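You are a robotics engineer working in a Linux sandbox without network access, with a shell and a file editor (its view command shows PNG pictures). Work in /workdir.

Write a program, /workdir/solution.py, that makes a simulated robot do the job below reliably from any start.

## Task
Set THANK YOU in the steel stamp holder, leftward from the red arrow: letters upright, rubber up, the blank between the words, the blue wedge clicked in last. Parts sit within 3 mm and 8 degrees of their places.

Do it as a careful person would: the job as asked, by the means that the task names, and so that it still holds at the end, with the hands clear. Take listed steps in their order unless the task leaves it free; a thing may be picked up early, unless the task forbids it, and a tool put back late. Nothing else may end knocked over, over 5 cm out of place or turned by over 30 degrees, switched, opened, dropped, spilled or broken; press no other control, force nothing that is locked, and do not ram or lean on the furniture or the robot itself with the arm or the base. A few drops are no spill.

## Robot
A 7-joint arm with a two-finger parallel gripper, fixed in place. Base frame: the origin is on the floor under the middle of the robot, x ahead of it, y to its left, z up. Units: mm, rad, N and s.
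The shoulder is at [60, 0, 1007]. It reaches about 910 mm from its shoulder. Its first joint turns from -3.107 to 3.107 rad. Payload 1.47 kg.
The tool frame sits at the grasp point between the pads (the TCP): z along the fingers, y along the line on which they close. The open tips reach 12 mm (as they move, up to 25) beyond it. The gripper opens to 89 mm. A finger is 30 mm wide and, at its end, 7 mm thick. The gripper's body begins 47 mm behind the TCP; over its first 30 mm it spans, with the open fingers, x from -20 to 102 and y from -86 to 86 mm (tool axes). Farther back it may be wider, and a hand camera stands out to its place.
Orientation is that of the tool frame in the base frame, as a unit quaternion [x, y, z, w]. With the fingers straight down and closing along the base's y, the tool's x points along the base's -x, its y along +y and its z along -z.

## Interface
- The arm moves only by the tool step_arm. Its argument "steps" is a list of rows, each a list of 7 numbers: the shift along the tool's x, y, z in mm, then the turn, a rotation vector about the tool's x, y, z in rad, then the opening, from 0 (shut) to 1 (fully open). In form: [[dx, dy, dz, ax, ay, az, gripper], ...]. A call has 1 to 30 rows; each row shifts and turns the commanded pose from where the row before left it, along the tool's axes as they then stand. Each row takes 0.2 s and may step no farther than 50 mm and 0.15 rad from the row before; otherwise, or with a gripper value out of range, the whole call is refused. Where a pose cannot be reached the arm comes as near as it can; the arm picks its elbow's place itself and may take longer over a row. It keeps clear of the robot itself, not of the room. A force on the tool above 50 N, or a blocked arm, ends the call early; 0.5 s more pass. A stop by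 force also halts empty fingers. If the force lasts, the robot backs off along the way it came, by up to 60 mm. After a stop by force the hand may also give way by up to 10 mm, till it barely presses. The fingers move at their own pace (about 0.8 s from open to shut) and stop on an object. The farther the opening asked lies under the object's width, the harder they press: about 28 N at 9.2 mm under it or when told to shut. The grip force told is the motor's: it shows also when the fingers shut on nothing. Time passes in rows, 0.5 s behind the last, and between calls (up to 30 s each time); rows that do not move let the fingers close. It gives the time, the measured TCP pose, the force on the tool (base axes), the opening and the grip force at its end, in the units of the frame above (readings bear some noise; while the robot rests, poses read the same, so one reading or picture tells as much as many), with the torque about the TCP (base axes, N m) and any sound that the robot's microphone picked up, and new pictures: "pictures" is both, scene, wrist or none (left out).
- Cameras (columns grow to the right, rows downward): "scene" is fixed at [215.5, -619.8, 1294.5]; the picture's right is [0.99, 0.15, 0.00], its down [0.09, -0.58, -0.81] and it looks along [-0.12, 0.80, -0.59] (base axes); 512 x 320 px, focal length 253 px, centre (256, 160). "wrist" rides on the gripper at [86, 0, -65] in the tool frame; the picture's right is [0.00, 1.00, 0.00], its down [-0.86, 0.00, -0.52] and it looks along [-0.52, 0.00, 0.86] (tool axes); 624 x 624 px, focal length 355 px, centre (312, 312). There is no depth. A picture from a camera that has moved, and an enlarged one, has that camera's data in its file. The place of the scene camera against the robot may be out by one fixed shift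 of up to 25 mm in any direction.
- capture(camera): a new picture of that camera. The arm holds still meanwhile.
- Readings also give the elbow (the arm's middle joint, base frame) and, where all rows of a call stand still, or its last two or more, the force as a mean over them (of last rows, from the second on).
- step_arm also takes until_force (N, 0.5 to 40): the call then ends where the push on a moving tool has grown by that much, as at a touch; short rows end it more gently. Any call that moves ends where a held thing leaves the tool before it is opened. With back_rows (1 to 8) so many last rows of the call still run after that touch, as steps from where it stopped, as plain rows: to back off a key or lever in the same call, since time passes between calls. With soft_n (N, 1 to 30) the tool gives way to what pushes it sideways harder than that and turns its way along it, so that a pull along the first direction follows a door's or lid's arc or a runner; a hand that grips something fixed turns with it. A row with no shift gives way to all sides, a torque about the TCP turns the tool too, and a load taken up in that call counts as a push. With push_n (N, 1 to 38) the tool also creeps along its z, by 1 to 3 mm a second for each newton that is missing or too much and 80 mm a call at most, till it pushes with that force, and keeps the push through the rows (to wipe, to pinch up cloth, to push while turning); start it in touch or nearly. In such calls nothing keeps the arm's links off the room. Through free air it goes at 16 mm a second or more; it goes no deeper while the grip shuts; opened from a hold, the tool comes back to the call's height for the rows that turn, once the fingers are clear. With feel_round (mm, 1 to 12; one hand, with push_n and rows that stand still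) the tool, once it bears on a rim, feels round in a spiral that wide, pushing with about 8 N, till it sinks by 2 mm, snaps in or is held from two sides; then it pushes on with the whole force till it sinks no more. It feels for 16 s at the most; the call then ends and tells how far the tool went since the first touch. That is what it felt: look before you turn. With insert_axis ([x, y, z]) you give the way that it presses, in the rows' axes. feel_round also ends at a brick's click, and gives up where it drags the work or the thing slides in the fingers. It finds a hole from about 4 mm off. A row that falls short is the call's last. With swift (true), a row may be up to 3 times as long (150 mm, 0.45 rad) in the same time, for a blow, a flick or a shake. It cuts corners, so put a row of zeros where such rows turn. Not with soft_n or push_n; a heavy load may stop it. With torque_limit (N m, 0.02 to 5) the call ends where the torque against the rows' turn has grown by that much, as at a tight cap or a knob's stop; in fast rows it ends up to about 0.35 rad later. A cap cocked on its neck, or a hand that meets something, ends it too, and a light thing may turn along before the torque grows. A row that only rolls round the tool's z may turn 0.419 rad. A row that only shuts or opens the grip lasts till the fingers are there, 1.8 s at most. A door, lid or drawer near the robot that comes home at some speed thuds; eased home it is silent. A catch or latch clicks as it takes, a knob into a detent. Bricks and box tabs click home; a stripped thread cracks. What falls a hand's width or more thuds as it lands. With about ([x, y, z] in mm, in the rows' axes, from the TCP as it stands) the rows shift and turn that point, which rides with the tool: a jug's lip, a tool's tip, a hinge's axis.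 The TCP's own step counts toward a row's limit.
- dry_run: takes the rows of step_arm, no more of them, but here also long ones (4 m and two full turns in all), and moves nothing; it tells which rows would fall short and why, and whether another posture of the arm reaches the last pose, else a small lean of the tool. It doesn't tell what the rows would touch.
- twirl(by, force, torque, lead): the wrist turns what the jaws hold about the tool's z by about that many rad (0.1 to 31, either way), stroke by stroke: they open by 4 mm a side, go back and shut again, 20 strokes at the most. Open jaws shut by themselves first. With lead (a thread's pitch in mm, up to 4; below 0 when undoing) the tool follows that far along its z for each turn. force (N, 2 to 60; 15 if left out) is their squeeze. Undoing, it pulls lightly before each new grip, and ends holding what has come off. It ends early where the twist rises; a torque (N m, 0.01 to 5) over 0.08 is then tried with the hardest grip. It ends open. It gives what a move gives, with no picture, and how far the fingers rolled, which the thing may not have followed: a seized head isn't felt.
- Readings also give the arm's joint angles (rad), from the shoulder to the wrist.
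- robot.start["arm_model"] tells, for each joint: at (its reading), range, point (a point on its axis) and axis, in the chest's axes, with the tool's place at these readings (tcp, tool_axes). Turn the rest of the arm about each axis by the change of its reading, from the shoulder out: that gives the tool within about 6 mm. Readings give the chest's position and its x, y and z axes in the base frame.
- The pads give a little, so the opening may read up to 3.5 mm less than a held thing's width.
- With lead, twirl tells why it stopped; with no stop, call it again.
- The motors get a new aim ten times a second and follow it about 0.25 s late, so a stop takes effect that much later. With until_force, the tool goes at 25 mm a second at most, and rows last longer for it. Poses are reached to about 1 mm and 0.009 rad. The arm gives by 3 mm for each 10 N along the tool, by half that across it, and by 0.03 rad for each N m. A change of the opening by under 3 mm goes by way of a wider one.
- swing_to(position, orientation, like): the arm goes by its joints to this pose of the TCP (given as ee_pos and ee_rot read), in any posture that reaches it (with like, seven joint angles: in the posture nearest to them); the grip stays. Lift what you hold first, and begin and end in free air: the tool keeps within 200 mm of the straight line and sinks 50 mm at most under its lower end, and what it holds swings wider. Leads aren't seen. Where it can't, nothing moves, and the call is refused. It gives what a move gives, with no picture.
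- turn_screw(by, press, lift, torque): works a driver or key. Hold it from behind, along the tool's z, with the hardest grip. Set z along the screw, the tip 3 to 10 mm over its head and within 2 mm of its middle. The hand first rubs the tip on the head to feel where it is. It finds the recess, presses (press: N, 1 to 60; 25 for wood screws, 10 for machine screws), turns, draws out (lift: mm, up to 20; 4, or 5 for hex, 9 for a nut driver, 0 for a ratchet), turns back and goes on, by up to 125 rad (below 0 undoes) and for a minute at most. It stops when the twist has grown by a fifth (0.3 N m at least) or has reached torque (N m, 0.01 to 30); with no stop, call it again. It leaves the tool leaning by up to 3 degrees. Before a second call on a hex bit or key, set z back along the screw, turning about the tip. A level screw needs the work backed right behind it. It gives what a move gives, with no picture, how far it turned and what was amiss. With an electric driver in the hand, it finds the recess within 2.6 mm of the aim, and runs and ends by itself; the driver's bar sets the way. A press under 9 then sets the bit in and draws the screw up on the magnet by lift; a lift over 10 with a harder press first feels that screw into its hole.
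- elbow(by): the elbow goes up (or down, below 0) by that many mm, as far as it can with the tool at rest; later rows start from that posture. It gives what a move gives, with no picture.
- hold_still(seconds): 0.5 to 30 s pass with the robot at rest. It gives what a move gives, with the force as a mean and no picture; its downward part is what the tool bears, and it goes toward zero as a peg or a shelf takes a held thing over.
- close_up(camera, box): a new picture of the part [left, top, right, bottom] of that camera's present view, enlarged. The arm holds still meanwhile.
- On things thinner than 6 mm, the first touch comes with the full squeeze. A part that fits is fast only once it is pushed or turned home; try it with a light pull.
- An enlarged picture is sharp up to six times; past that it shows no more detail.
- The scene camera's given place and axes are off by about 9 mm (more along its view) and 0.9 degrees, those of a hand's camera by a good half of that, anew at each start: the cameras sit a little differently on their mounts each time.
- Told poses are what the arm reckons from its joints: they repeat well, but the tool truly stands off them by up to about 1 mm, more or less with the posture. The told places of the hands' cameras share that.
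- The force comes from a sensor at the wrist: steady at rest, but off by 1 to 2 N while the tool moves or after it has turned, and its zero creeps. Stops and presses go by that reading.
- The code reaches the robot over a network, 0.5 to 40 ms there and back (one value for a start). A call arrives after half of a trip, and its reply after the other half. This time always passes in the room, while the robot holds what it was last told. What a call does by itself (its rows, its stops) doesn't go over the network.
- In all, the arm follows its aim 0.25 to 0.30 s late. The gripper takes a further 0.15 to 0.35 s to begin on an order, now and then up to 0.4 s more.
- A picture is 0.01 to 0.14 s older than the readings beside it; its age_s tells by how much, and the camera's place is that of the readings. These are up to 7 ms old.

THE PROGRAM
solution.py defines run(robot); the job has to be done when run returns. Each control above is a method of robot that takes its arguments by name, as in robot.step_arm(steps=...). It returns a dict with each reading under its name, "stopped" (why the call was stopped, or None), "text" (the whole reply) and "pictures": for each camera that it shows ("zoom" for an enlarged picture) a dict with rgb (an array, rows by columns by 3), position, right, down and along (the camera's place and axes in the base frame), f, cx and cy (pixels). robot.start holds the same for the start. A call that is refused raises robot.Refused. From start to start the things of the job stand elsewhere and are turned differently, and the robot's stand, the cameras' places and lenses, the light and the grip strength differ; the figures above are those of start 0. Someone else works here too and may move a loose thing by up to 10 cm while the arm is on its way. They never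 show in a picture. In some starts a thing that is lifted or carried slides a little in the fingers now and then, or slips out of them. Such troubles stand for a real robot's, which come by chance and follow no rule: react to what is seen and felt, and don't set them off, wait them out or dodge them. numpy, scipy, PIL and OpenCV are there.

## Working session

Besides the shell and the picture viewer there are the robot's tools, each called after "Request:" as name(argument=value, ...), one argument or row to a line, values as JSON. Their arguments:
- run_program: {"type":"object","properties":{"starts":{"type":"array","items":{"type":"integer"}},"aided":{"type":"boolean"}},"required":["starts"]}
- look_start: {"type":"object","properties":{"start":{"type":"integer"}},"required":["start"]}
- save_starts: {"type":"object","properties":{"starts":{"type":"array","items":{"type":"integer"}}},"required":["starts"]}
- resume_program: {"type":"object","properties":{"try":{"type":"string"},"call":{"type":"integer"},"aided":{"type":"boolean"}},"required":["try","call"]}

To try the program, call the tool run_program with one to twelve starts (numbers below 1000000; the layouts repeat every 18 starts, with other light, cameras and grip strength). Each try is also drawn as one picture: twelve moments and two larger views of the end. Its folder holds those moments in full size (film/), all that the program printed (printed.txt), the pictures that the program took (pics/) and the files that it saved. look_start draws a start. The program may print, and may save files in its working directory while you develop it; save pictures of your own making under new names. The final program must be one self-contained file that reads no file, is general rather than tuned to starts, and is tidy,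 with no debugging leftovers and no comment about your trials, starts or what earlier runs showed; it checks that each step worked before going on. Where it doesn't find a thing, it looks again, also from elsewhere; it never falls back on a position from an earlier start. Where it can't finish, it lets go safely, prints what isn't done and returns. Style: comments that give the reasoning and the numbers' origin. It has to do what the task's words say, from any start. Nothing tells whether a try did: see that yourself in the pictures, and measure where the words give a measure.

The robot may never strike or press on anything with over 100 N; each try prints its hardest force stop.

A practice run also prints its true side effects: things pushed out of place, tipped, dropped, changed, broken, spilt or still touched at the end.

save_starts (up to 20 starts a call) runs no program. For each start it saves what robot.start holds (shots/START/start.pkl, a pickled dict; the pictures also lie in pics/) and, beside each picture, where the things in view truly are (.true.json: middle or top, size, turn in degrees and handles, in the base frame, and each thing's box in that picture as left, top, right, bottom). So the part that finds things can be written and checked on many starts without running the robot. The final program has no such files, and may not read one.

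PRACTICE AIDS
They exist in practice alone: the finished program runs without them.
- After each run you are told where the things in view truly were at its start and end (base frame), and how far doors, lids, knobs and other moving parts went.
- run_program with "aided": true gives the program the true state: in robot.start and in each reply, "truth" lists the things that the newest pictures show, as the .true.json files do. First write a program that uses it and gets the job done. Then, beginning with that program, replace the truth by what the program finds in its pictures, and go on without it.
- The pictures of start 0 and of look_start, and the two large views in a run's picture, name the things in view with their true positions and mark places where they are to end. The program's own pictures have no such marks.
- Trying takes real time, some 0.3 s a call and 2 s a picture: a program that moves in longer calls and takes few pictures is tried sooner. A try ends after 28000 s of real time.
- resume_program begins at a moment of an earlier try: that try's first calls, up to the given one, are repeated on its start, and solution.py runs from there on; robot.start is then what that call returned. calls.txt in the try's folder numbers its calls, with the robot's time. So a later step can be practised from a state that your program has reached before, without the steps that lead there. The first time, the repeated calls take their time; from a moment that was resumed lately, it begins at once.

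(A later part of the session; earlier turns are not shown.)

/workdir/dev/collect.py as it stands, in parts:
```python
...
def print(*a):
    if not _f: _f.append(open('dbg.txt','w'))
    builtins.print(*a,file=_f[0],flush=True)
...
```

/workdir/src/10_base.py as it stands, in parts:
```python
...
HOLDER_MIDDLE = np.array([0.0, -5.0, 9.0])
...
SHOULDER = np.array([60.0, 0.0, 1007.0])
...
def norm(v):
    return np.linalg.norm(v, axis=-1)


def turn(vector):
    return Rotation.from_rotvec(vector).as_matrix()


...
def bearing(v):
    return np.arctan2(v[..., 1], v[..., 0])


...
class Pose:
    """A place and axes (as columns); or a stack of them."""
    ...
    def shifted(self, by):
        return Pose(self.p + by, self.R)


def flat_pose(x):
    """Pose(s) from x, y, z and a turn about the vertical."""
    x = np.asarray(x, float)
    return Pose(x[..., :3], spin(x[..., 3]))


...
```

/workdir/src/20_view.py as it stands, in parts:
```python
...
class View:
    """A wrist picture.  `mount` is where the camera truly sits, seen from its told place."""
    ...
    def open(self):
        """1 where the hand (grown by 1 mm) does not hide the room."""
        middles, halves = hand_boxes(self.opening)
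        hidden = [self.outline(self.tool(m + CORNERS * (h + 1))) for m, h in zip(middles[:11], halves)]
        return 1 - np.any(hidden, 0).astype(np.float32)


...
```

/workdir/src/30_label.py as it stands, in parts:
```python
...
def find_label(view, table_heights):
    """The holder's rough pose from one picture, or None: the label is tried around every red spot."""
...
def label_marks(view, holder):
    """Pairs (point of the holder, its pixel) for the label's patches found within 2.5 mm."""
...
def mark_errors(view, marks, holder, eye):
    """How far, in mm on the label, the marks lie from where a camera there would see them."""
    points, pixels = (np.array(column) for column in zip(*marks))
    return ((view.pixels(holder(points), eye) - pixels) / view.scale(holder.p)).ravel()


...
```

```bash
cd /workdir && cat src/30_label.py src/60_arm.py dev/collect.py dev/m.py
```

```text
# ---------------------------------------------------------------------------------- the holder
LABEL_SCALE = 6         # px to a mm in the label's pattern, which spans 180 by 15 mm
LABEL_POINTS = sheet(np.arange(-540, 541) / LABEL_SCALE, LABEL_Y + np.arange(-45, 46) / LABEL_SCALE, RIM)
# Stretches of the label with marks that fix a place both along it and across it.
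LABEL_PATCHES = [(-88.5, -75), (-75, -60), (-39, -22), (8, 21), (20, 35), (33, 50), (47, 61), (58, 72), (72, 88)]


@lru_cache(None)
def label_ink():
    """The label's print, 0 to 1, at LABEL_POINTS."""
    points = LABEL_POINTS[..., :2] - [0, LABEL_Y]
    x, y = points[..., 0], points[..., 1]
    # Depth inside the red arrow, the black arrow's head and its shaft.
    depths = [np.minimum(y + 6.05, 0.43 * (7.3 - y) - 0.9 * abs(x - 79.5)),
              np.minimum(-27.65 - x, 0.53 * (x + 35.85) - 0.85 * abs(y - 0.05)),
              np.minimum(1 - abs(y - 0.05), 23.05 - abs(x + 7))]
    lefts = [-87.35, -80.85, -76.65, -72.05, -66.85, 22.45, 26.65, 28.55, 33.35, 37.75,
             44.25, 48.55, 52.75, 56.85, 61.55, 66.15]
    widths = [6.0, 3.6, 4.0, 4.3, 3.6, 3.6, 1.1, 4.4, 4.2, 4.1, 3.6, 3.8, 4.1, 4.1, 3.9, 4.4]
    for letter, left, width in zip("WEDGEFIRSTLETTER", lefts, widths):
        foot, height = (-2.15, 4.5) if left < 0 else (-2.35, 4.75)
        depths.append(0.47 - stroke_distance(points, letter, (left + 0.45, foot + 0.4),
                                             (width - 0.9, height - 0.8)))
    return np.clip(np.max(depths, 0) * LABEL_SCALE + 0.5, 0, 1).astype(np.float32)


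def find_label(view, table_heights):
    """The holder's rough pose from one picture, or None: the label is tried around every red spot."""
    soft = blur(view.rgb, 1.5) + 12
    red = blur(np.log(soft[..., 0] / soft[..., 1:].max(-1)), 1.5)
    count, spots, stats, middles = cv2.connectedComponentsWithStats((red > np.median(red) + 0.4).astype(np.uint8))
    arrows = sorted((i for i in range(1, count) if stats[i, 4] > 5), key=lambda i: -red[spots == i].max())
    arrow = np.array([79.5, LABEL_Y - 1.6, RIM])
    dark = -np.log(view.rgb[..., 1] + 12)
    best, best_match = None, 0.72       # the label itself matches by over 0.85, clutter by under 0.6
    for pixel in middles[arrows[:12]]:
        scale = view.scale(view.point(pixel, np.median(table_heights) + RIM))
        image = blur(dark, max(1.2 * scale, 0.5))
        ink = blur(label_ink(), 1.4 * LABEL_SCALE)

        def holders(x):
            axes = spin(x[..., 3])
            return Pose(view.point(x[..., :2], x[..., 2] + RIM) - axes @ arrow, axes)

        def match(x, rows=slice(9, None, 12), columns=slice(12, -12, 9)):
            points = holders(x)(LABEL_POINTS[rows, columns].reshape(-1, 3))
            return correlation(view.sample(image, points), ink[rows, columns].ravel())

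        guesses = grid([pixel[0]], [pixel[1]], table_heights, np.radians(np.arange(0, 360, 1.0)))
        guess = guesses[match(guesses, slice(12, None, 33), slice(18, -12, 30)).argmax()]
        guess, value = climb(match, guess, [scale, scale, 6, 0.012])
        if value > best_match:
            best, best_match = holders(guess), value
        if best_match > 0.85:
            break
    return best


def label_marks(view, holder):
    """Pairs (point of the holder, its pixel) for the label's patches found within 2.5 mm."""
    pad = 15
    xs = np.arange(-540 - pad, 541 + pad) / LABEL_SCALE
    points = holder(sheet(xs, LABEL_Y + np.arange(-45 - pad, 46 + pad) / LABEL_SCALE, RIM))
    image, seen = -view.sample(view.rgb[..., 1], points), view.sample(view.open, points)
    ink = blur(label_ink(), 1.3)
    marks = []
    for left, right in LABEL_PATCHES:
        a, b = (round((x + 90) * LABEL_SCALE) for x in (left, right))
        if seen[pad:-pad, a + pad:b + pad].min() < 0.99:
            continue
        match = cv2.matchTemplate(image[:, a:b + 2 * pad], ink[:, a:b], cv2.TM_CCOEFF_NORMED)
        _, top, _, (i, j) = cv2.minMaxLoc(match)
        if top > 0.7 and 0 < i < 2 * pad and 0 < j < 2 * pad:
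            shift = np.array([i + vertex(match[j, i - 1:i + 2]) - pad, j + vertex(match[j - 1:j + 2, i]) - pad, 0])
            mark = np.array([(left + right) / 2, LABEL_Y, RIM])
            marks.append((mark, view.pixels(holder(mark + shift / LABEL_SCALE))))
    return marks


def vertex(three):
    """Where the parabola through three values peaks, counted from the middle one."""
    return 0.5 * (three[0] - three[2]) / (three[0] - 2 * three[1] + three[2] - 1e-9)


def mark_errors(view, marks, holder, eye):
    """How far, in mm on the label, the marks lie from where a camera there would see them."""
    points, pixels = (np.array(column) for column in zip(*marks))
    return ((view.pixels(holder(points), eye) - pixels) / view.scale(holder.p)).ravel()


def calibrate(sightings, holder):
    """The camera's mount, the holder's pose and the error left, from (view, marks) of many sides.

    Marks are good to 0.06 mm; the tool stands some 0.3 mm off each told pose in a way of its own;
    the mount is off by about 5 mm and 0.01 rad.
    """
    def mount_of(x):
        return Pose(x[4:7], turn(x[7:10]))

    def errors(x):
        return np.concatenate([mark_errors(view, marks, flat_pose(x[:4]), view.told.shifted(slack) @ mount_of(x))
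                               for (view, marks), slack in zip(sightings, x[10:].reshape(-1, 3))])

    start = np.r_[holder.p, bearing(holder.R[:, 0]), np.zeros(6 + 3 * len(sightings))]
    x = least_squares(lambda x: np.r_[errors(x) / 0.06, x[4:7] / 5, x[7:10] / 0.01, x[10:] / 0.3],
                      start, x_scale="jac").x
    return mount_of(x), flat_pose(x[:4]), max(errors(x).std(), x[10:].std())


def refit_holder(view, holder):
    """The holder's place and turn on the table from one calibrated picture, or None."""
    marks = label_marks(view, holder)
    if len(marks) < 3 or np.ptp([mark[0] for mark, _ in marks]) < 35:
        return None

    def pose(x):
        return flat_pose([x[0], x[1], holder.p[2], x[2]])

    fit = least_squares(lambda x: mark_errors(view, marks, pose(x), view.eye),
                        [*holder.p[:2], bearing(holder.R[:, 0])], x_scale="jac")
    return pose(fit.x) if abs(fit.fun).max() < 0.8 else None


# ---------------------------------------------------------------------------------- the arm
class Arm:
    """Moves, the grip and pictures.

    Rows count from the commanded pose, which is never told and which the tool misses by a scatter
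    of about 0.5 mm.  So `aim` follows the rows sent and is drawn part of the way to each reading.
    """

    def __init__(self, robot):
        self.robot = robot
        self.mount = Pose(np.zeros(3), np.eye(3))
        self.white = None
        self.grip = 1.0
        self.sounds = []
        self.note(robot.start)
        self.aim = self.tool
        self.first_view = self.view(robot.start["pictures"]["wrist"])

    def note(self, reply):
        self.reply = reply
        self.tool = Pose(np.array(reply["ee_pos"], float), Rotation.from_quat(reply["ee_rot"]).as_matrix())
        self.opening = float(reply["grip_width"])
        self.sounds += [line for line in reply["text"].splitlines() if line.startswith("heard")]

    def path(self, start, goal, stride, turn_stride=0.125):
        """Poses along the straight line, turning the way round that the last joint allows."""
        twist = -self.reply["joint angles"][6] if start is self.aim else 0.0
        near = bearing(start.p - SHOULDER)
        far = near + wrap(bearing(goal.p - SHOULDER) - near)
        swing = far + wrap(heading_of(goal.R) - far) - near - twist - wrap(heading_of(start.R) - near - twist)
        lean = turn_vector((spin(swing) @ start.R).T @ goal.R)
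        count = int(np.ceil(max(norm(goal.p - start.p) / stride, np.hypot(swing, norm(lean)) / turn_stride, 1)))
        # Long moves begin and end with half a row, to spare what is held a jolt.
        shares = np.r_[np.arange(0.5, count), count] if count > 2 and stride > 6 else np.arange(count) + 1
        return [Pose(start.p + s * (goal.p - start.p), spin(s * swing) @ start.R @ turn(s * lean))
                for s in shares / count]

    def rows(self, poses):
        steps = [a.inverse @ b for a, b in zip([self.aim, *poses], poses)]
        return [[*step.p.tolist(), *turn_vector(step.R).tolist(), self.grip] for step in steps]

    def follow(self, poses, **options):
        """Go through the poses, a row for each; returns why that was stopped, or None."""
        for first in range(0, len(poses), 30):
            batch = poses[first:first + 30]
            self.note(self.robot.step_arm(steps=self.rows(batch), pictures="none", **options))
            start, goal = self.aim, batch[-1]
            miss = turn_vector(goal.R.T @ self.tool.R)
            axes = goal.R @ turn(0.25 * miss) if norm(miss) < 0.02 else self.tool.R
            if self.reply["stopped"] or "out of reach" in self.reply["text"]:
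                self.aim = Pose(self.tool.p, axes)
                return self.reply["stopped"] or "out of reach"
            # An error in the aim's axes adds to that of its place with the length of the move.
            trust = 0.4 if norm(goal.p - start.p) < 100 and norm(self.tool.p - goal.p) < 2 else 0.8
            self.aim = Pose(goal.p + trust * (self.tool.p - goal.p), axes)
        return None

    def move(self, goal, stride=40.0):
        """Go straight there through free air."""
        trouble = self.follow(self.path(self.aim, goal, stride))
        if trouble or norm(self.tool.p - goal.p) > 6:
            raise Setback(f"a move fell short ({trouble})")

    def feel(self, goal, force, stride=1.5):
        """Go toward the goal until the push has grown by this force; tells whether it was stopped."""
        return self.follow(self.path(self.aim, goal, stride), until_force=force) is not None

    def fly(self, goal):
        """Go there by the joints, high above the table.

        Straight moves let the elbow drift out sideways; this also brings it back up, with the arm
        in one upright plane.
        """
        toward = float(bearing(goal.p - SHOULDER))
        like = [toward, 0.2, 0.0, 1.9, 0.0, 0.9, float(wrap(toward - heading_of(goal.R)))]
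        try:
            self.note(self.robot.swing_to(position=goal.p.tolist(), like=like,
                                          orientation=Rotation.from_matrix(goal.R).as_quat().tolist()))
        except self.robot.Refused:
            return self.move(goal)
        if self.reply["stopped"] or norm(self.tool.p - goal.p) > 6:
            self.aim = self.tool
            raise Setback(f"a swing fell short ({self.reply['stopped']})")
        self.aim = goal

    def set_opening(self, opening):
        self.grip = float(np.clip(opening / FULL_OPENING, 0, 1))
        self.follow([self.aim] * 2)

    def can_pass(self, goals):
        """Ask the robot whether straight moves get it through these poses."""
        poses = []
        for start, goal in zip([self.aim, *goals], goals):
            poses += self.path(start, goal, 400.0, 0.8)
        return "fall short" not in self.robot.dry_run(steps=self.rows(poses))["text"]

    def view(self, picture):
        return View(picture, self.tool, self.opening, self.mount, self.white)

    def picture(self):
        return self.view(self.robot.capture(camera="wrist")["pictures"]["wrist"])

    def close_up(self, points):
        """An enlarged picture that takes in these points, as far as the camera's view does."""
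        pixels = self.first_view.pixels(points, self.tool @ Pose(EYE, EYE_AXES) @ self.mount)
        pixels = np.clip(pixels, 0, PICTURE)
        side = int(np.clip(np.ptp(pixels, axis=0).max(), PICTURE / 6, PICTURE - 2))
        left, top = (int(x) for x in np.clip((pixels.min(0) + pixels.max(0) - side) / 2, 0, PICTURE - side))
        reply = self.robot.close_up(camera="wrist", box=[left, top, left + side, top + side])
        return self.view(reply["pictures"]["zoom"])


def aimed(eye, heading, pitch):
    """The tool's pose(s) with the camera at this place."""
    axes = hand_axes(heading, pitch)
    return Pose(eye - axes @ EYE, axes)


import pickle, time
np.set_printoptions(precision=2,suppress=True,linewidth=160)
import builtins
_f=[]
def print(*a):
    if not _f: _f.append(open('dbg.txt','w'))
    builtins.print(*a,file=_f[0],flush=True)
class Spy:
    def __init__(s,r): s.r=r; s.start=r.start; s.Refused=r.Refused; s.truth={}; s.up(r.start)
    def up(s,o):
        for t in o.get('truth',[]): s.truth[t['name']]=t
        return o
    def __getattr__(s,n): return lambda **k: s.up(getattr(s.r,n)(**k))
def run(robot):
    robot=Spy(robot); log=[]; tag=['start']
    old=Arm.view
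    def view(self,pic):
        log.append(dict(tag=tag[0],pic=pic,p=self.tool.p,R=self.tool.R,opening=self.opening,joints=self.reply['joint angles'])); return old(self,pic)
    Arm.view=view
    om=Arm.fly
    def move(self,goal):
        om(self,goal); print('move',goal.p,self.tool.p-goal.p,1000*turn_vector(goal.R.T@self.tool.R),self.reply['joint angles'],self.reply['time'])
    Arm.fly=move
    arm=Arm(robot)
    try:
        a0=bearing(arm.tool.p-SHOULDER); holder=None
        tag[0]='search'
        for a in (a0,a0+.7,a0-.7,a0+1.4):
            arm.fly(aimed(SHOULDER+520*level(a)+190*UP,a,.55))
            t=time.time(); holder=find_label(arm.picture(),np.arange(620,920,10.)); print('search',holder and holder.p,time.time()-t)
            if holder: break
        yaw=bearing(holder.R[:,0]); a=bearing(holder.p-SHOULDER); mid=a+wrap(2*(yaw+np.pi/2-a))/2
        S=[]; tag[0]='calib'
        for h,pitch,slant,d in ((0,.45,0.05,280),(0,0,.4,280),(np.pi/2,0,.25,200),(np.pi/2,.6,-.25,260),(-1.2,.65,-.35,260),(-np.pi/2,0,.25,200),(-np.pi/2,-.3,.6,250)):
            c=holder([0,LABEL_Y,RIM]); e=c+d*(np.cos(slant)*UP+np.sin(slant)*level(mid+h))
            g=aimed(e,mid+h,pitch)
            if not in_reach(g): print('skip',h,pitch); continue
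            arm.fly(g)
            v=arm.close_up(holder(grid([-110,110],[LABEL_Y-25,LABEL_Y+25],[RIM])))
            r=find_label(v,holder.p[2]+np.arange(-30,31,6.))
            m=label_marks(v,r) if r else []; print(r and r.p,len(m))
            if len(m)>4: S.append((v,m))
        arm.mount,holder,err=calibrate(S,holder); print('CAL',arm.mount.p,turn_vector(arm.mount.R)*1000,holder(HOLDER_MIDDLE),np.degrees(bearing(holder.R[:,0])),err,robot.truth['steel stamp holder']['centre'])
        z=holder.p[2]; tag[0]='wide'
        for b in a+np.array([.55,0,-.55,-1.1]):
            arm.fly(aimed(np.r_[(SHOULDER+480*level(b))[:2],z+440],b,.45)); arm.picture()
        T=[t for n,t in robot.truth.items() if 'block' in n or 'wedge' in n]
        T.sort(key=lambda t:(t['tilt']==0,'letter' in t['name']))
        spots=[]
        for t in T:
            c=np.array(t['centre'])
            if all(norm(c-s)>60 for s in spots) and t['name'] not in('letter e block','letter f block'): spots.append(c+[7,-5,0])
        for c in sorted(spots,key=lambda c:bearing(c-SHOULDER)):
            b=bearing(c-SHOULDER); r=np.clip(norm((c-SHOULDER)[:2])-30,400,720); tag[0]=('pair',c)
            for s in (-1,1):
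                e=SHOULDER+r*level(b)+s*80*level(b+np.pi/2); e[2]=z+270
                arm.fly(aimed(e,b,.3)); arm.close_up(c+75*np.array([level(x) for x in np.arange(12)*np.pi/6]))
    finally:
        pickle.dump(dict(log=log,truth=robot.truth),open('log.pkl','wb'))
import sys, numpy as np
from PIL import Image
out,n,*fs=sys.argv[1:]; n=int(n)
ims=[np.array(Image.open(f).convert('RGB')) for f in fs]
H=max(i.shape[0] for i in ims);W=max(i.shape[1] for i in ims)
ims=[np.pad(i,((0,H-i.shape[0]),(0,W-i.shape[1]),(0,0))) for i in ims]
while len(ims)%n: ims.append(ims[0]*0)
Image.fromarray(np.vstack([np.hstack(ims[i:i+n]) for i in range(0,len(ims),n)])).save(out)
```

```bash
cd /workdir && ls runs/011_start6 runs/011_start6/pics runs/007_start0 && cat runs/011_start6/dbg.txt | grep -v '^move' && python3 -c "
import pickle
d=pickle.load(open('runs/011_start6/log.pkl','rb'))
for i,l in enumerate(d['log']): print(i,l['tag'],l['pic']['rgb'].shape,round(l['pic']['f']))
for n,t in d['truth'].items(): print(t)
"
```

```text
runs/007_start0:
calls.txt
film
film.png
pics
printed.txt
solution.py

runs/011_start6:
calls.txt
dbg.txt
film
film.png
log.pkl
pics
printed.txt
solution.py

runs/011_start6/pics:
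000_scene.json
000_scene.png
000_wrist.json
000_wrist.png
002_wrist.json
002_wrist.png
005_wrist.json
005_wrist.png
007_zoom.json
007_zoom.png
009_zoom.json
009_zoom.png
012_zoom.json
012_zoom.png
014_zoom.json
014_zoom.png
017_zoom.json
017_zoom.png
019_zoom.json
019_zoom.png
021_zoom.json
021_zoom.png
024_wrist.json
024_wrist.png
026_wrist.json
026_wrist.png
028_wrist.json
028_wrist.png
030_wrist.json
030_wrist.png
033_zoom.json
033_zoom.png
035_zoom.json
035_zoom.png
037_zoom.json
037_zoom.png
040_zoom.json
040_zoom.png
042_zoom.json
042_zoom.png
044_zoom.json
044_zoom.png
047_zoom.json
047_zoom.png
049_zoom.json
049_zoom.png
051_zoom.json
051_zoom.png
053_zoom.json
053_zoom.png
056_zoom.json
056_zoom.png
058_zoom.json
058_zoom.png
060_zoom.json
060_zoom.png
063_zoom.json
063_zoom.png
search None 2.0015203952789307
search [494.44 424.02 771.94] 1.480374813079834
[495.83 424.39 770.89] 9
[499.77 428.46 767.44] 9
None 0
[489.82 424.67 773.63] 9
[494.38 418.31 771.02] 9
None 0
[501.48 409.65 764.42] 9
CAL [-1.6   5.96 15.08] [4.86 1.18 7.52] [487.95 417.2  766.46] -45.647651669296266 0.53850411404276 [488.0, 417.0, 769.0]
0 start (624, 624, 3) 355
1 search (624, 624, 3) 355
2 search (624, 624, 3) 355
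3 calib (624, 624, 3) 786
4 calib (624, 624, 3) 749
5 calib (624, 624, 3) 612
6 calib (624, 624, 3) 734
7 calib (624, 624, 3) 729
8 calib (624, 624, 3) 612
9 calib (624, 624, 3) 713
10 wide (624, 624, 3) 355
11 wide (624, 624, 3) 355
12 wide (624, 624, 3) 355
13 wide (624, 624, 3) 355
14 ('pair', array([665.,   8., 777.])) (624, 624, 3) 843
15 ('pair', array([665.,   8., 777.])) (624, 624, 3) 852
16 ('pair', array([783.,  53., 777.])) (624, 624, 3) 856
17 ('pair', array([783.,  53., 777.])) (624, 624, 3) 856
18 ('pair', array([588.,  80., 776.])) (624, 624, 3) 862
19 ('pair', array([588.,  80., 776.])) (624, 624, 3) 869
20 ('pair', array([823., 123., 767.])) (624, 624, 3) 905
21 ('pair', array([823., 123., 767.])) (624, 624, 3) 920
22 ('pair', array([674., 264., 785.])) (624, 624, 3) 836
23 ('pair', array([674., 264., 785.])) (624, 624, 3) 827
24 ('pair', array([475., 246., 777.])) (624, 624, 3) 852
25 ('pair', array([475., 246., 777.])) (624, 624, 3) 856
26 ('pair', array([414., 326., 777.])) (624, 624, 3) 876
27 ('pair', array([414., 326., 777.])) (624, 624, 3) 872
{'name': 'letter t block', 'centre': [468.0, 251.0, 777.0], 'size': [18.0, 22.0, 34.0], 'yaw': -119.0, 'tilt': 0, 'foot_top_z': [760.0, 794.0]}
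{'name': 'letter h block', 'centre': [472.0, 197.0, 777.0], 'size': [18.0, 22.0, 34.0], 'yaw': -57.0, 'tilt': 0, 'foot_top_z': [760.0, 794.0]}
{'name': 'letter a block', 'centre': [498.0, 300.0, 777.0], 'size': [18.0, 22.0, 34.0], 'yaw': -165.0, 'tilt': 0, 'foot_top_z': [760.0, 794.0]}
{'name': 'letter n block', 'centre': [803.0, 93.0, 777.0], 'size': [18.0, 22.0, 34.0], 'yaw': -38.0, 'tilt': 0, 'foot_top_z': [760.0, 794.0]}
{'name': 'letter k block', 'centre': [776.0, 58.0, 777.0], 'size': [18.0, 22.0, 34.0], 'yaw': -132.0, 'tilt': 0, 'foot_top_z': [760.0, 794.0]}
{'name': 'blank stamp block', 'centre': [581.0, 85.0, 776.0], 'size': [18.0, 22.0, 32.0], 'yaw': 48.0, 'tilt': 0, 'foot_top_z': [760.0, 792.0]}
{'name': 'letter y block', 'centre': [658.0, 13.0, 777.0], 'size': [18.0, 22.0, 34.0], 'yaw': 36.0, 'tilt': 0, 'foot_top_z': [760.0, 794.0]}
{'name': 'letter o block', 'centre': [407.0, 331.0, 777.0], 'size': [18.0, 22.0, 34.0], 'yaw': 150.0, 'tilt': 0, 'foot_top_z': [760.0, 794.0]}
{'name': 'letter u block', 'centre': [693.0, -16.0, 777.0], 'size': [18.0, 22.0, 34.0], 'yaw': 12.0, 'tilt': 0, 'foot_top_z': [760.0, 794.0]}
{'name': 'blue wedge', 'centre': [816.0, 128.0, 767.0], 'size': [14.0, 22.0, 36.0], 'yaw': 35.0, 'tilt': 90, 'foot_top_z': [760.0, 774.0]}
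{'name': 'letter f block', 'centre': [546.0, 215.0, 785.0], 'size': [18.0, 22.0, 34.0], 'yaw': -45.0, 'tilt': 0, 'foot_top_z': [768.0, 802.0]}
{'name': 'letter e block', 'centre': [658.0, 191.0, 785.0], 'size': [18.0, 22.0, 34.0], 'yaw': -45.0, 'tilt': 0, 'foot_top_z': [768.0, 802.0]}
{'name': 'letter stamp rack', 'centre': [658.0, 191.0, 767.0], 'size': [250.0, 175.0, 14.0], 'yaw': -45.0, 'tilt': 0, 'foot_top_z': [760.0, 774.0]}
{'name': 'letter l block', 'centre': [667.0, 269.0, 785.0], 'size': [18.0, 22.0, 34.0], 'yaw': -45.0, 'tilt': 0, 'foot_top_z': [768.0, 802.0]}
{'name': 'steel stamp holder', 'centre': [488.0, 417.0, 769.0], 'size': [202.0, 58.0, 18.0], 'yaw': -45.0, 'tilt': 0, 'foot_top_z': [760.0, 778.0]}
{'name': 'inner tile bottom flap', 'centre': [667.0, 538.0, 763.0], 'handles': [[663.0, 535.0, 764.0]], 'moves': 'turns', 'axis': [-0.7, 0.71, 0.0], 'pivot': [671.0, 542.0, 763.0], 'now': 12.1, 'shut_open': [180.0, 0.0]}
{'name': 'inner tile left flap', 'centre': [669.0, 588.0, 763.0], 'handles': [[665.0, 591.0, 765.0]], 'moves': 'turns', 'axis': [0.71, 0.7, 0.0], 'pivot': [673.0, 584.0, 763.0], 'now': 16.1, 'shut_open': [180.0, 0.0]}
{'name': 'bread tile', 'centre': [693.0, 563.0, 762.0], 'size': [58.0, 60.0, 2.0], 'yaw': -46.0, 'tilt': 0, 'foot_top_z': [762.0, 763.0]}
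{'name': 'outer tile bottom flap', 'centre': [608.0, 657.0, 763.0], 'handles': [[604.0, 654.0, 764.0]], 'moves': 'turns', 'axis': [-0.63, 0.78, 0.0], 'pivot': [612.0, 661.0, 763.0], 'now': 10.1, 'shut_open': [180.0, 0.0]}
{'name': 'printed box card', 'centre': [823.0, 300.0, 762.0], 'size': [112.0, 88.0, 0.0], 'yaw': -63.0, 'tilt': 0, 'foot_top_z': [762.0, 762.0]}
{'name': 'kraft paper offcut', 'centre': [884.0, 304.0, 760.0], 'corners': [[880.0, 323.0, 760.0], [867.0, 312.0, 760.0], [887.0, 286.0, 760.0], [903.0, 296.0, 760.0]], 'top_z': 760.0, 'own_corners': [[867.0, 312.0, 760.0], [887.0, 286.0, 760.0], [903.0, 296.0, 760.0], [880.0, 323.0, 760.0]], 'lies_open': 1.0}
```

View /workdir/start0/pics/000_scene.png

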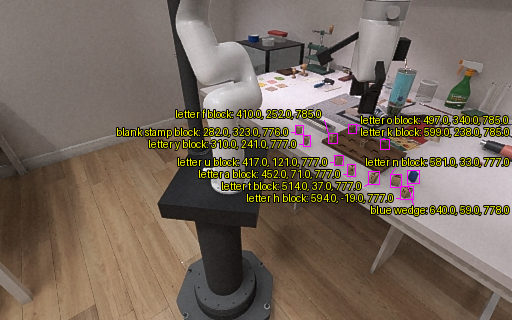

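```bash
cd /workdir && python3 dev/m.py dev/a.png 3 runs/011_start6/pics/{007,009,012,014,017,019}_zoom.png
```

```text
(no output)
```

View /workdir/dev/a.png

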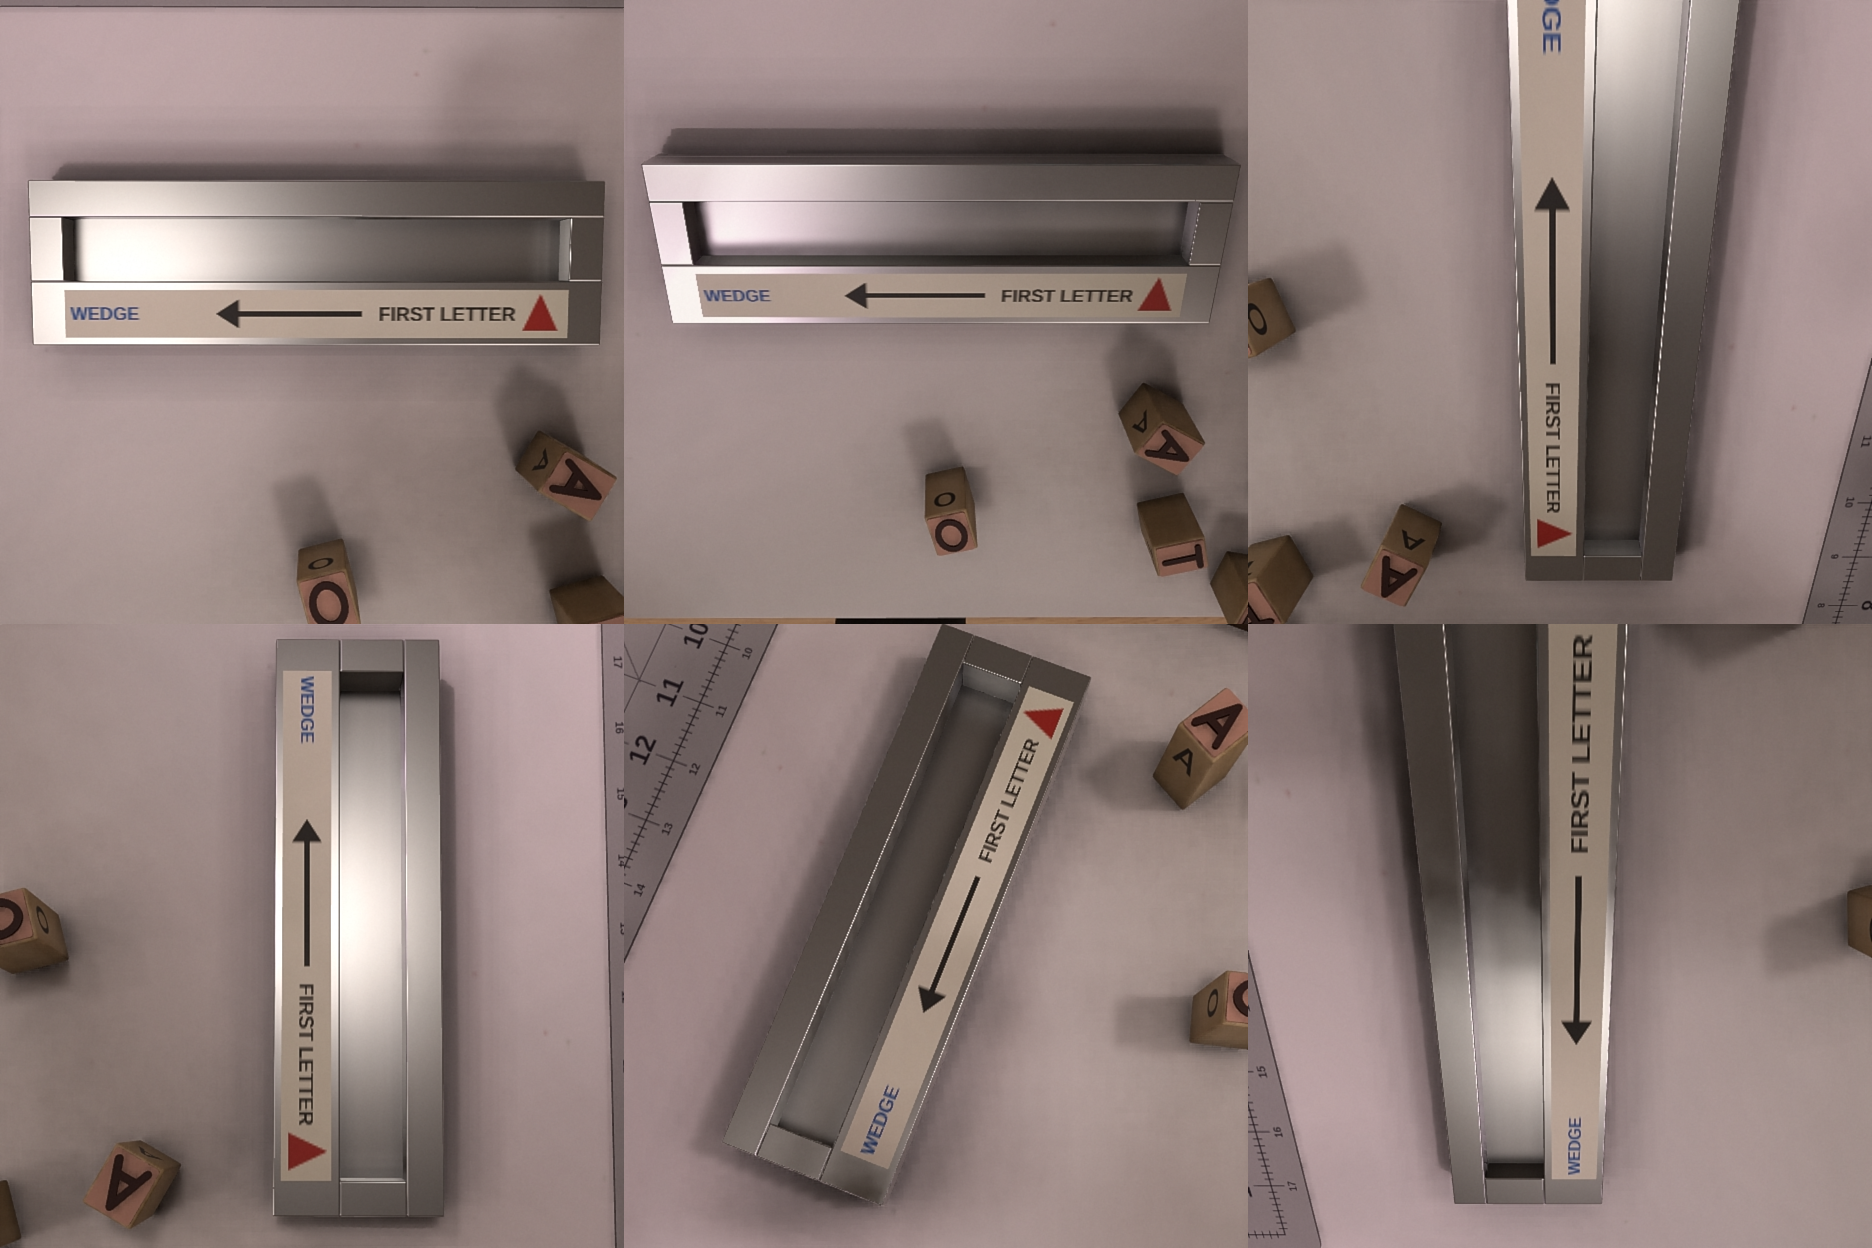

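```bash
cd /workdir && cat > dev/lib.py <<'EOF'
import pickle,glob,time,sys
import numpy as np
np.set_printoptions(precision=2,suppress=True,linewidth=170)
for f in sorted(glob.glob('/workdir/src/*.py')): exec(compile(open(f).read(),f,'exec'))
from PIL import Image
I=Pose(np.zeros(3),np.eye(3))
def load(run):
    return pickle.load(open(f'/workdir/runs/{run}/log.pkl','rb'))
def mk(l,mount=I,white=None): return View(l['pic'],Pose(l['p'],l['R']),l['opening'],mount,white)
def save(a,name='/workdir/dev/a.png'): Image.fromarray(np.clip(a,0,255).astype(np.uint8)).save(name)
def mont(ims,n,name='/workdir/dev/a.png'):
    ims=[np.dstack([i]*3) if i.ndim==2 else i for i in ims]
    H=max(i.shape[0] for i in ims);W=max(i.shape[1] for i in ims)
    ims=[np.pad(i,((0,H-i.shape[0]),(0,W-i.shape[1]),(0,0))) for i in ims]
    while len(ims)%n: ims.append(ims[0]*0)
    save(np.vstack([np.hstack(ims[i:i+n]) for i in range(0,len(ims),n)]),name)
RUNS=['009_start7','009_start3','011_start6','011_start8']
EOF
cat > dev/t2.py <<'EOF'
exec(open('/workdir/dev/lib.py').read())
for run in RUNS:
    d=load(run); S=[]
    c=np.array(d['truth']['steel stamp holder']['centre'])
    for l in d['log']:
        if l['tag']=='calib':
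            v=mk(l); r=find_label(v,760+np.arange(-30,31,6.))
            if r: S.append((v,label_marks(v,r))); holder=r
    pickle.dump([(v.told.p,v.told.R,v.f,v.middle,m) for v,m in S],open(f'/tmp/S_{run}.pkl','wb'))
    print(run,[round(l['pic'].get('age_s',-1),2) for l in d['log'] if l['tag']=='calib'])
    for v,m in S:
        # free pose per view
        fit=least_squares(lambda x: mark_errors(v,m,Pose(holder.p+x[:3],turn(x[3:])@holder.R),v.eye),np.zeros(6),x_scale='jac')
        print('  free',fit.fun.std().round(3))
    for usef in (0,1):
        def errors(x):
            out=[]
            for (v,m),s in zip(S,x[11:].reshape(-1,3)):
                f=v.f; v.f=f*(1+usef*x[10]); out.append(mark_errors(v,m,flat_pose(x[:4]),v.told.shifted(s)@Pose(x[4:7],turn(x[7:10])))); v.f=f
            return np.concatenate(out)
        x=least_squares(lambda x:np.r_[errors(x)/.06,x[4:7]/8,x[7:10]/.015,x[10]/.02,x[11:]/.3],np.r_[holder.p,bearing(holder.R[:,0]),np.zeros(7+3*len(S))],x_scale='jac').x
        print(flat_pose(x[:4])(HOLDER_MIDDLE)-c,np.degrees(x[3]).round(2),x[4:7],x[7:11]*1000,errors(x).std().round(3)); print(x[11:].reshape(-1,3).T)
EOF
python3 dev/t2.py; grep move runs/011_start6/dbg.txt | head -12
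```

```text
009_start7 [0.09, 0.09, 0.11, 0.1, 0.1, 0.09, 0.09]
  free 0.018
  free 0.033
  free 0.022
  free 0.038
  free 0.023
  free 0.047
  free 0.037
[ 0.04 -1.41 -0.09] -45.08 [-1.31 -1.13  2.72] [-3.24 -3.02  0.47  0.  ] 0.044
[[ 0.18 -0.17  0.01  0.13 -0.08 -0.09  0.02]
 [ 0.35  0.09 -0.07 -0.1  -0.37 -0.07  0.17]
 [ 0.27  0.49  0.02  0.1  -0.22 -0.31 -0.34]]
[ 0.02 -1.38 -0.04] -45.1 [-1.3  -1.    3.39] [-2.82 -3.21  0.93 -3.06] 0.045
[[ 0.2  -0.24 -0.03  0.11 -0.07 -0.03  0.06]
 [ 0.36  0.04 -0.02 -0.04 -0.34 -0.12  0.12]
 [ 0.2   0.38  0.05 -0.02 -0.29 -0.13 -0.17]]
009_start3 [0.05, 0.03, 0.05, 0.03, 0.04, 0.03, 0.05]
  free 0.025
  free 0.041
  free 0.027
  free 0.024
  free 0.018
  free 0.025
[-1.49 -0.23 -0.4 ] -45.06 [ 0.19  0.54 -1.22] [-3.39  1.43 -6.56 -0.  ] 0.042
[[-0.12  0.23  0.17  0.01 -0.08 -0.22]
 [ 0.13  0.04 -0.07 -0.17  0.06  0.02]
 [ 0.09 -0.17 -0.13  0.17  0.17 -0.12]]
[-1.49 -0.23 -0.4 ] -45.06 [ 0.19  0.54 -1.24] [-3.39  1.43 -6.57  0.1 ] 0.042
[[-0.12  0.24  0.17  0.01 -0.08 -0.22]
 [ 0.13  0.04 -0.07 -0.17  0.06  0.02]
 [ 0.1  -0.17 -0.13  0.17  0.17 -0.12]]
011_start6 [0.08, 0.09, 0.11, 0.08, 0.1, 0.09, 0.09]
  free 0.026
  free 0.045
  free 0.03
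  free 0.017
  free 0.025
[-0.06  0.2  -2.59] -45.66 [-1.59  5.97 15.14] [ 4.94  1.11  7.7  -0.  ] 0.067
[[ 0.6   0.45 -0.41 -0.23 -0.41]
 [-0.2  -0.07 -0.53  0.4   0.41]
 [ 0.76  0.1  -1.09  0.82 -0.56]]
[-0.09  0.23 -2.55] -45.66 [-1.6   6.03 15.85] [ 5.09  1.03  7.83 -2.97] 0.068
[[ 0.6   0.41 -0.44 -0.23 -0.34]
 [-0.18 -0.08 -0.46  0.4   0.33]
 [ 0.68  0.03 -1.12  0.79 -0.35]]
011_start8 [0.04, 0.05, 0.05, 0.03, 0.04, 0.02, 0.04]
  free 0.03
  free 0.029
  free 0.03
  free 0.028
  free 0.025
  free 0.026
  free 0.023
[ 0.41 -0.04 -0.64] -45.17 [ 2.58 -1.27 -5.87] [-8.65 -2.94 12.19  0.  ] 0.041
[[ 0.11 -0.17 -0.2   0.21 -0.18  0.2   0.04]
 [ 0.08 -0.09 -0.19  0.27 -0.13  0.08 -0.01]
 [ 0.19  0.11 -0.14 -0.07 -0.01 -0.17  0.13]]
[ 0.41 -0.05 -0.68] -45.17 [ 2.59 -1.34 -6.13] [-8.86 -2.94 12.13  1.35] 0.04
[[ 0.11 -0.14 -0.17  0.22 -0.2   0.17  0.02]
 [ 0.07 -0.06 -0.23  0.25 -0.13  0.1   0.  ]
 [ 0.25  0.16 -0.22 -0.02  0.04 -0.24  0.05]]
move [ 533.07   85.07 1096.63] [-0.27 -0.07  0.87] [-0.45 -1.11  0.99] [0.185, -0.391, -0.005, 2.271, -0.007, 0.714, 0.009] 3.9
move [ 367.02  369.83 1096.63] [ 0.98 -1.03 -0.13] [0.4  1.16 1.9 ] [0.848, -0.391, 0.023, 2.272, 0.019, 0.709, -0.016] 7.3
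move [453.18 383.15 973.65] [ 1.12 -1.15 -0.65] [ 0.97 -0.5  -2.23] [0.782, -0.007, -0.014, 2.204, 0.01, 0.494, -0.023] 9.0
move [494.54 424.12 982.83] [-0.14 -0.62 -0.13] [-4.46  0.33 -3.39] [0.78, 0.471, -0.007, 1.363, 0.0, 1.307, -0.01] 11.7
move [503.87 381.96 918.72] [ 0.23 -0.16  0.48] [-2.62 -1.08 -1.64] [0.67, 0.426, 0.049, 1.616, -0.024, 1.1, -1.628] 14.4
move [547.56 337.85 939.65] [-0.06 -0.45 -0.05] [ 2.65  1.67 -0.71] [0.065, 0.663, 0.483, 1.339, 0.286, 1.396, -1.946] 16.0
move [370.14 456.07 930.38] [ 0.16 -0.27 -0.18] [ 0.06  1.58 -2.59] [1.206, 0.328, 0.002, 1.82, -0.724, 1.152, 1.983] 21.3
move [452.47 433.85 918.72] [-0.47  0.05 -0.02] [ 1.08 -2.62 -1.64] [0.85, 0.424, -0.017, 1.621, 0.009, 1.096, 1.62] 23.0
move [506.17 379.64 959.59] [-0.77  0.66  0.61] [-3.29  0.95 -2.71] [0.431, 0.449, 0.211, 1.491, 0.213, 1.269, 1.342] 24.2
move [ 165.56  417.7  1101.53] [-0.56 -0.5   0.47] [-1.24  4.43  1.07] [1.304, -0.51, 0.017, 2.297, 0.01, 0.901, -0.005] 26.7
move [ 368.32  300.93 1101.53] [ 0.48 -0.33  0.17] [-1.83 -1.95  0.78] [0.754, -0.506, 0.016, 2.292, 0.009, 0.906, -0.007] 28.1
move [ 480.14   95.39 1101.53] [ 0.26  0.71 -0.43] [-1.78 -1.67  0.86] [0.22, -0.504, 0.005, 2.293, 0.0, 0.904, 0.003] 30.2
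```

```bash
cd /workdir && python3 dev/m.py dev/a.png 3 runs/011_start6/pics/{026,028,030}_wrist.png runs/011_start6/pics/{037,047,056}_zoom.png
```

```text
(no output)
```

View /workdir/dev/a.png

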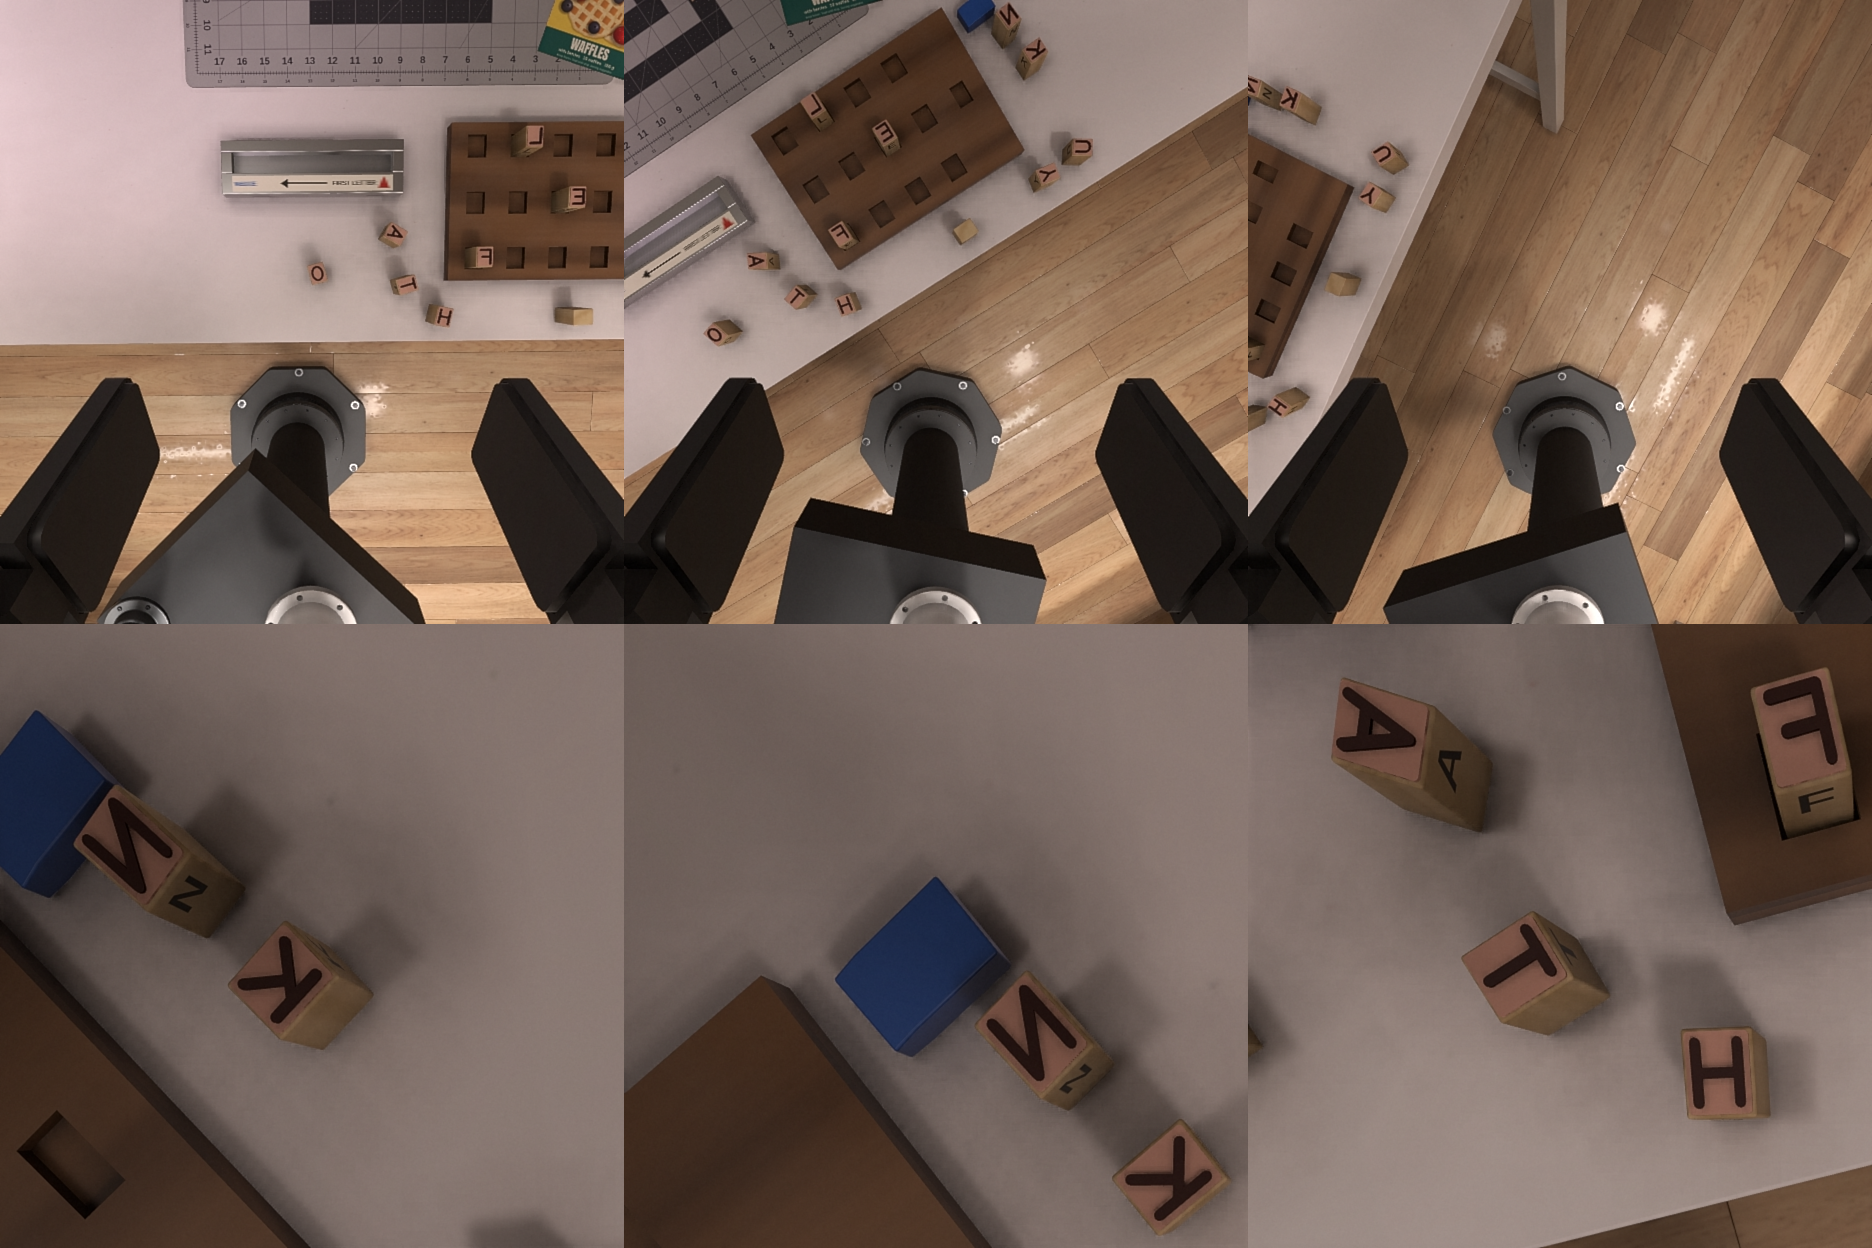

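```bash
cd /workdir && cat > dev/t3.py <<'EOF'
exec(open('/workdir/dev/lib.py').read())
import json
for s in range(18):
    T={}
    for f in glob.glob(f'shots/{s}/pics/*.true.json'):
        j=json.load(open(f)); j=j if isinstance(j,list) else j.get('things',j)
        for t in j: T[t['name']]=t
    out=[]
    for n,t in T.items():
        c=np.array(t.get('centre',t.get('top',[0,0,0])))
        top=t.get('foot_top_z',[0,0])[1]
        if top>810 and norm((c-SHOULDER)[:2])<1100: out.append(f"{n[:14]} r{norm((c-SHOULDER)[:2]):.0f} a{np.degrees(bearing(c-SHOULDER)):.0f} h{top-760:.0f}")
    P=np.array([t['centre'] for n,t in T.items() if 'block' in n or 'wedge' in n])-SHOULDER
    print(s,'parts r',norm(P[:,:2]).min().round(),norm(P[:,:2]).max().round(),'az',np.degrees(bearing(P)).min().round(),np.degrees(bearing(P)).max().round(),out)
EOF
python3 dev/t3.py; ls runs/007_start0/pics | grep png | tr '\n' ' '
```

```text
0 parts r 347.0 589.0 az -2.0 55.0 []
1 parts r 451.0 697.0 az 10.0 51.0 []
2 parts r 362.0 698.0 az -6.0 46.0 []
3 parts r 439.0 770.0 az -1.0 43.0 []
4 parts r 496.0 784.0 az -10.0 23.0 []
5 parts r 398.0 686.0 az -1.0 40.0 []
6 parts r 457.0 767.0 az -1.0 44.0 []
7 parts r 417.0 676.0 az -7.0 33.0 []
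8 parts r 453.0 783.0 az -7.0 31.0 []
9 parts r 436.0 734.0 az 2.0 46.0 []
10 parts r 419.0 687.0 az 2.0 47.0 []
11 parts r 432.0 716.0 az -5.0 34.0 []
12 parts r 285.0 646.0 az -11.0 39.0 []
13 parts r 384.0 578.0 az 23.0 75.0 []
14 parts r 366.0 651.0 az 2.0 61.0 []
15 parts r 425.0 665.0 az 6.0 45.0 []
16 parts r 421.0 723.0 az -3.0 40.0 []
17 parts r 306.0 681.0 az -3.0 42.0 []
000_scene.png 000_wrist.png 003_zoom.png 005_zoom.png 008_zoom.png 045_wrist.png 046_zoom.png 053_wrist.png 064_wrist.png 065_zoom.png 072_wrist.png 082_wrist.png 083_zoom.png 091_wrist.png 101_wrist.png 102_zoom.png 109_wrist.png 118_wrist.png 119_zoom.png 126_wrist.png 136_wrist.png 137_zoom.png 143_wrist.png 153_wrist.png 154_zoom.png 161_wrist.png 170_wrist.png 171_zoom.png 178_wrist.png 187_wrist.png 188_zoom.png 194_wrist.png 203_wrist.png 204_zoom.png 210_wrist.png 214_wrist.png 215_zoom.png 
```

```bash
cd /workdir && python3 dev/m.py dev/a.png 3 runs/007_start0/pics/{045_wrist,046_zoom,136_wrist,137_zoom,203_wrist,215_zoom}.png; grep -h -o '"name": "[^"]*"' shots/*/pics/*.true.json | sort | uniq -c | sort -rn | awk '{$2="";print}' | tr '\n' ';' | cut -c1-1500; python3 -c "
import json,glob
for f in glob.glob('/workdir/shots/*/pics/*.true.json'):
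    j=json.load(open(f)); j=j if isinstance(j,list) else j.get('things',j)
    for t in j:
        if 'cup' in t['name'] or 'bottle' in t['name']: print(f[15:18],t['name'],t.get('centre'),t.get('size'))
" | head
```

```text
36  "letter y block";36  "letter u block";36  "letter t block";36  "letter o block";36  "letter n block";36  "letter k block";36  "letter h block";36  "letter a block";36  "blue wedge";36  "blank stamp block";34  "letter f block";26  "letter e block";24  "steel stamp holder";24  "letter stamp rack";24  "letter l block";10  "inner tile bottom flap";2  "paper triangle";2  "outer tile bottom flap";2  "finished card bread slice";
```

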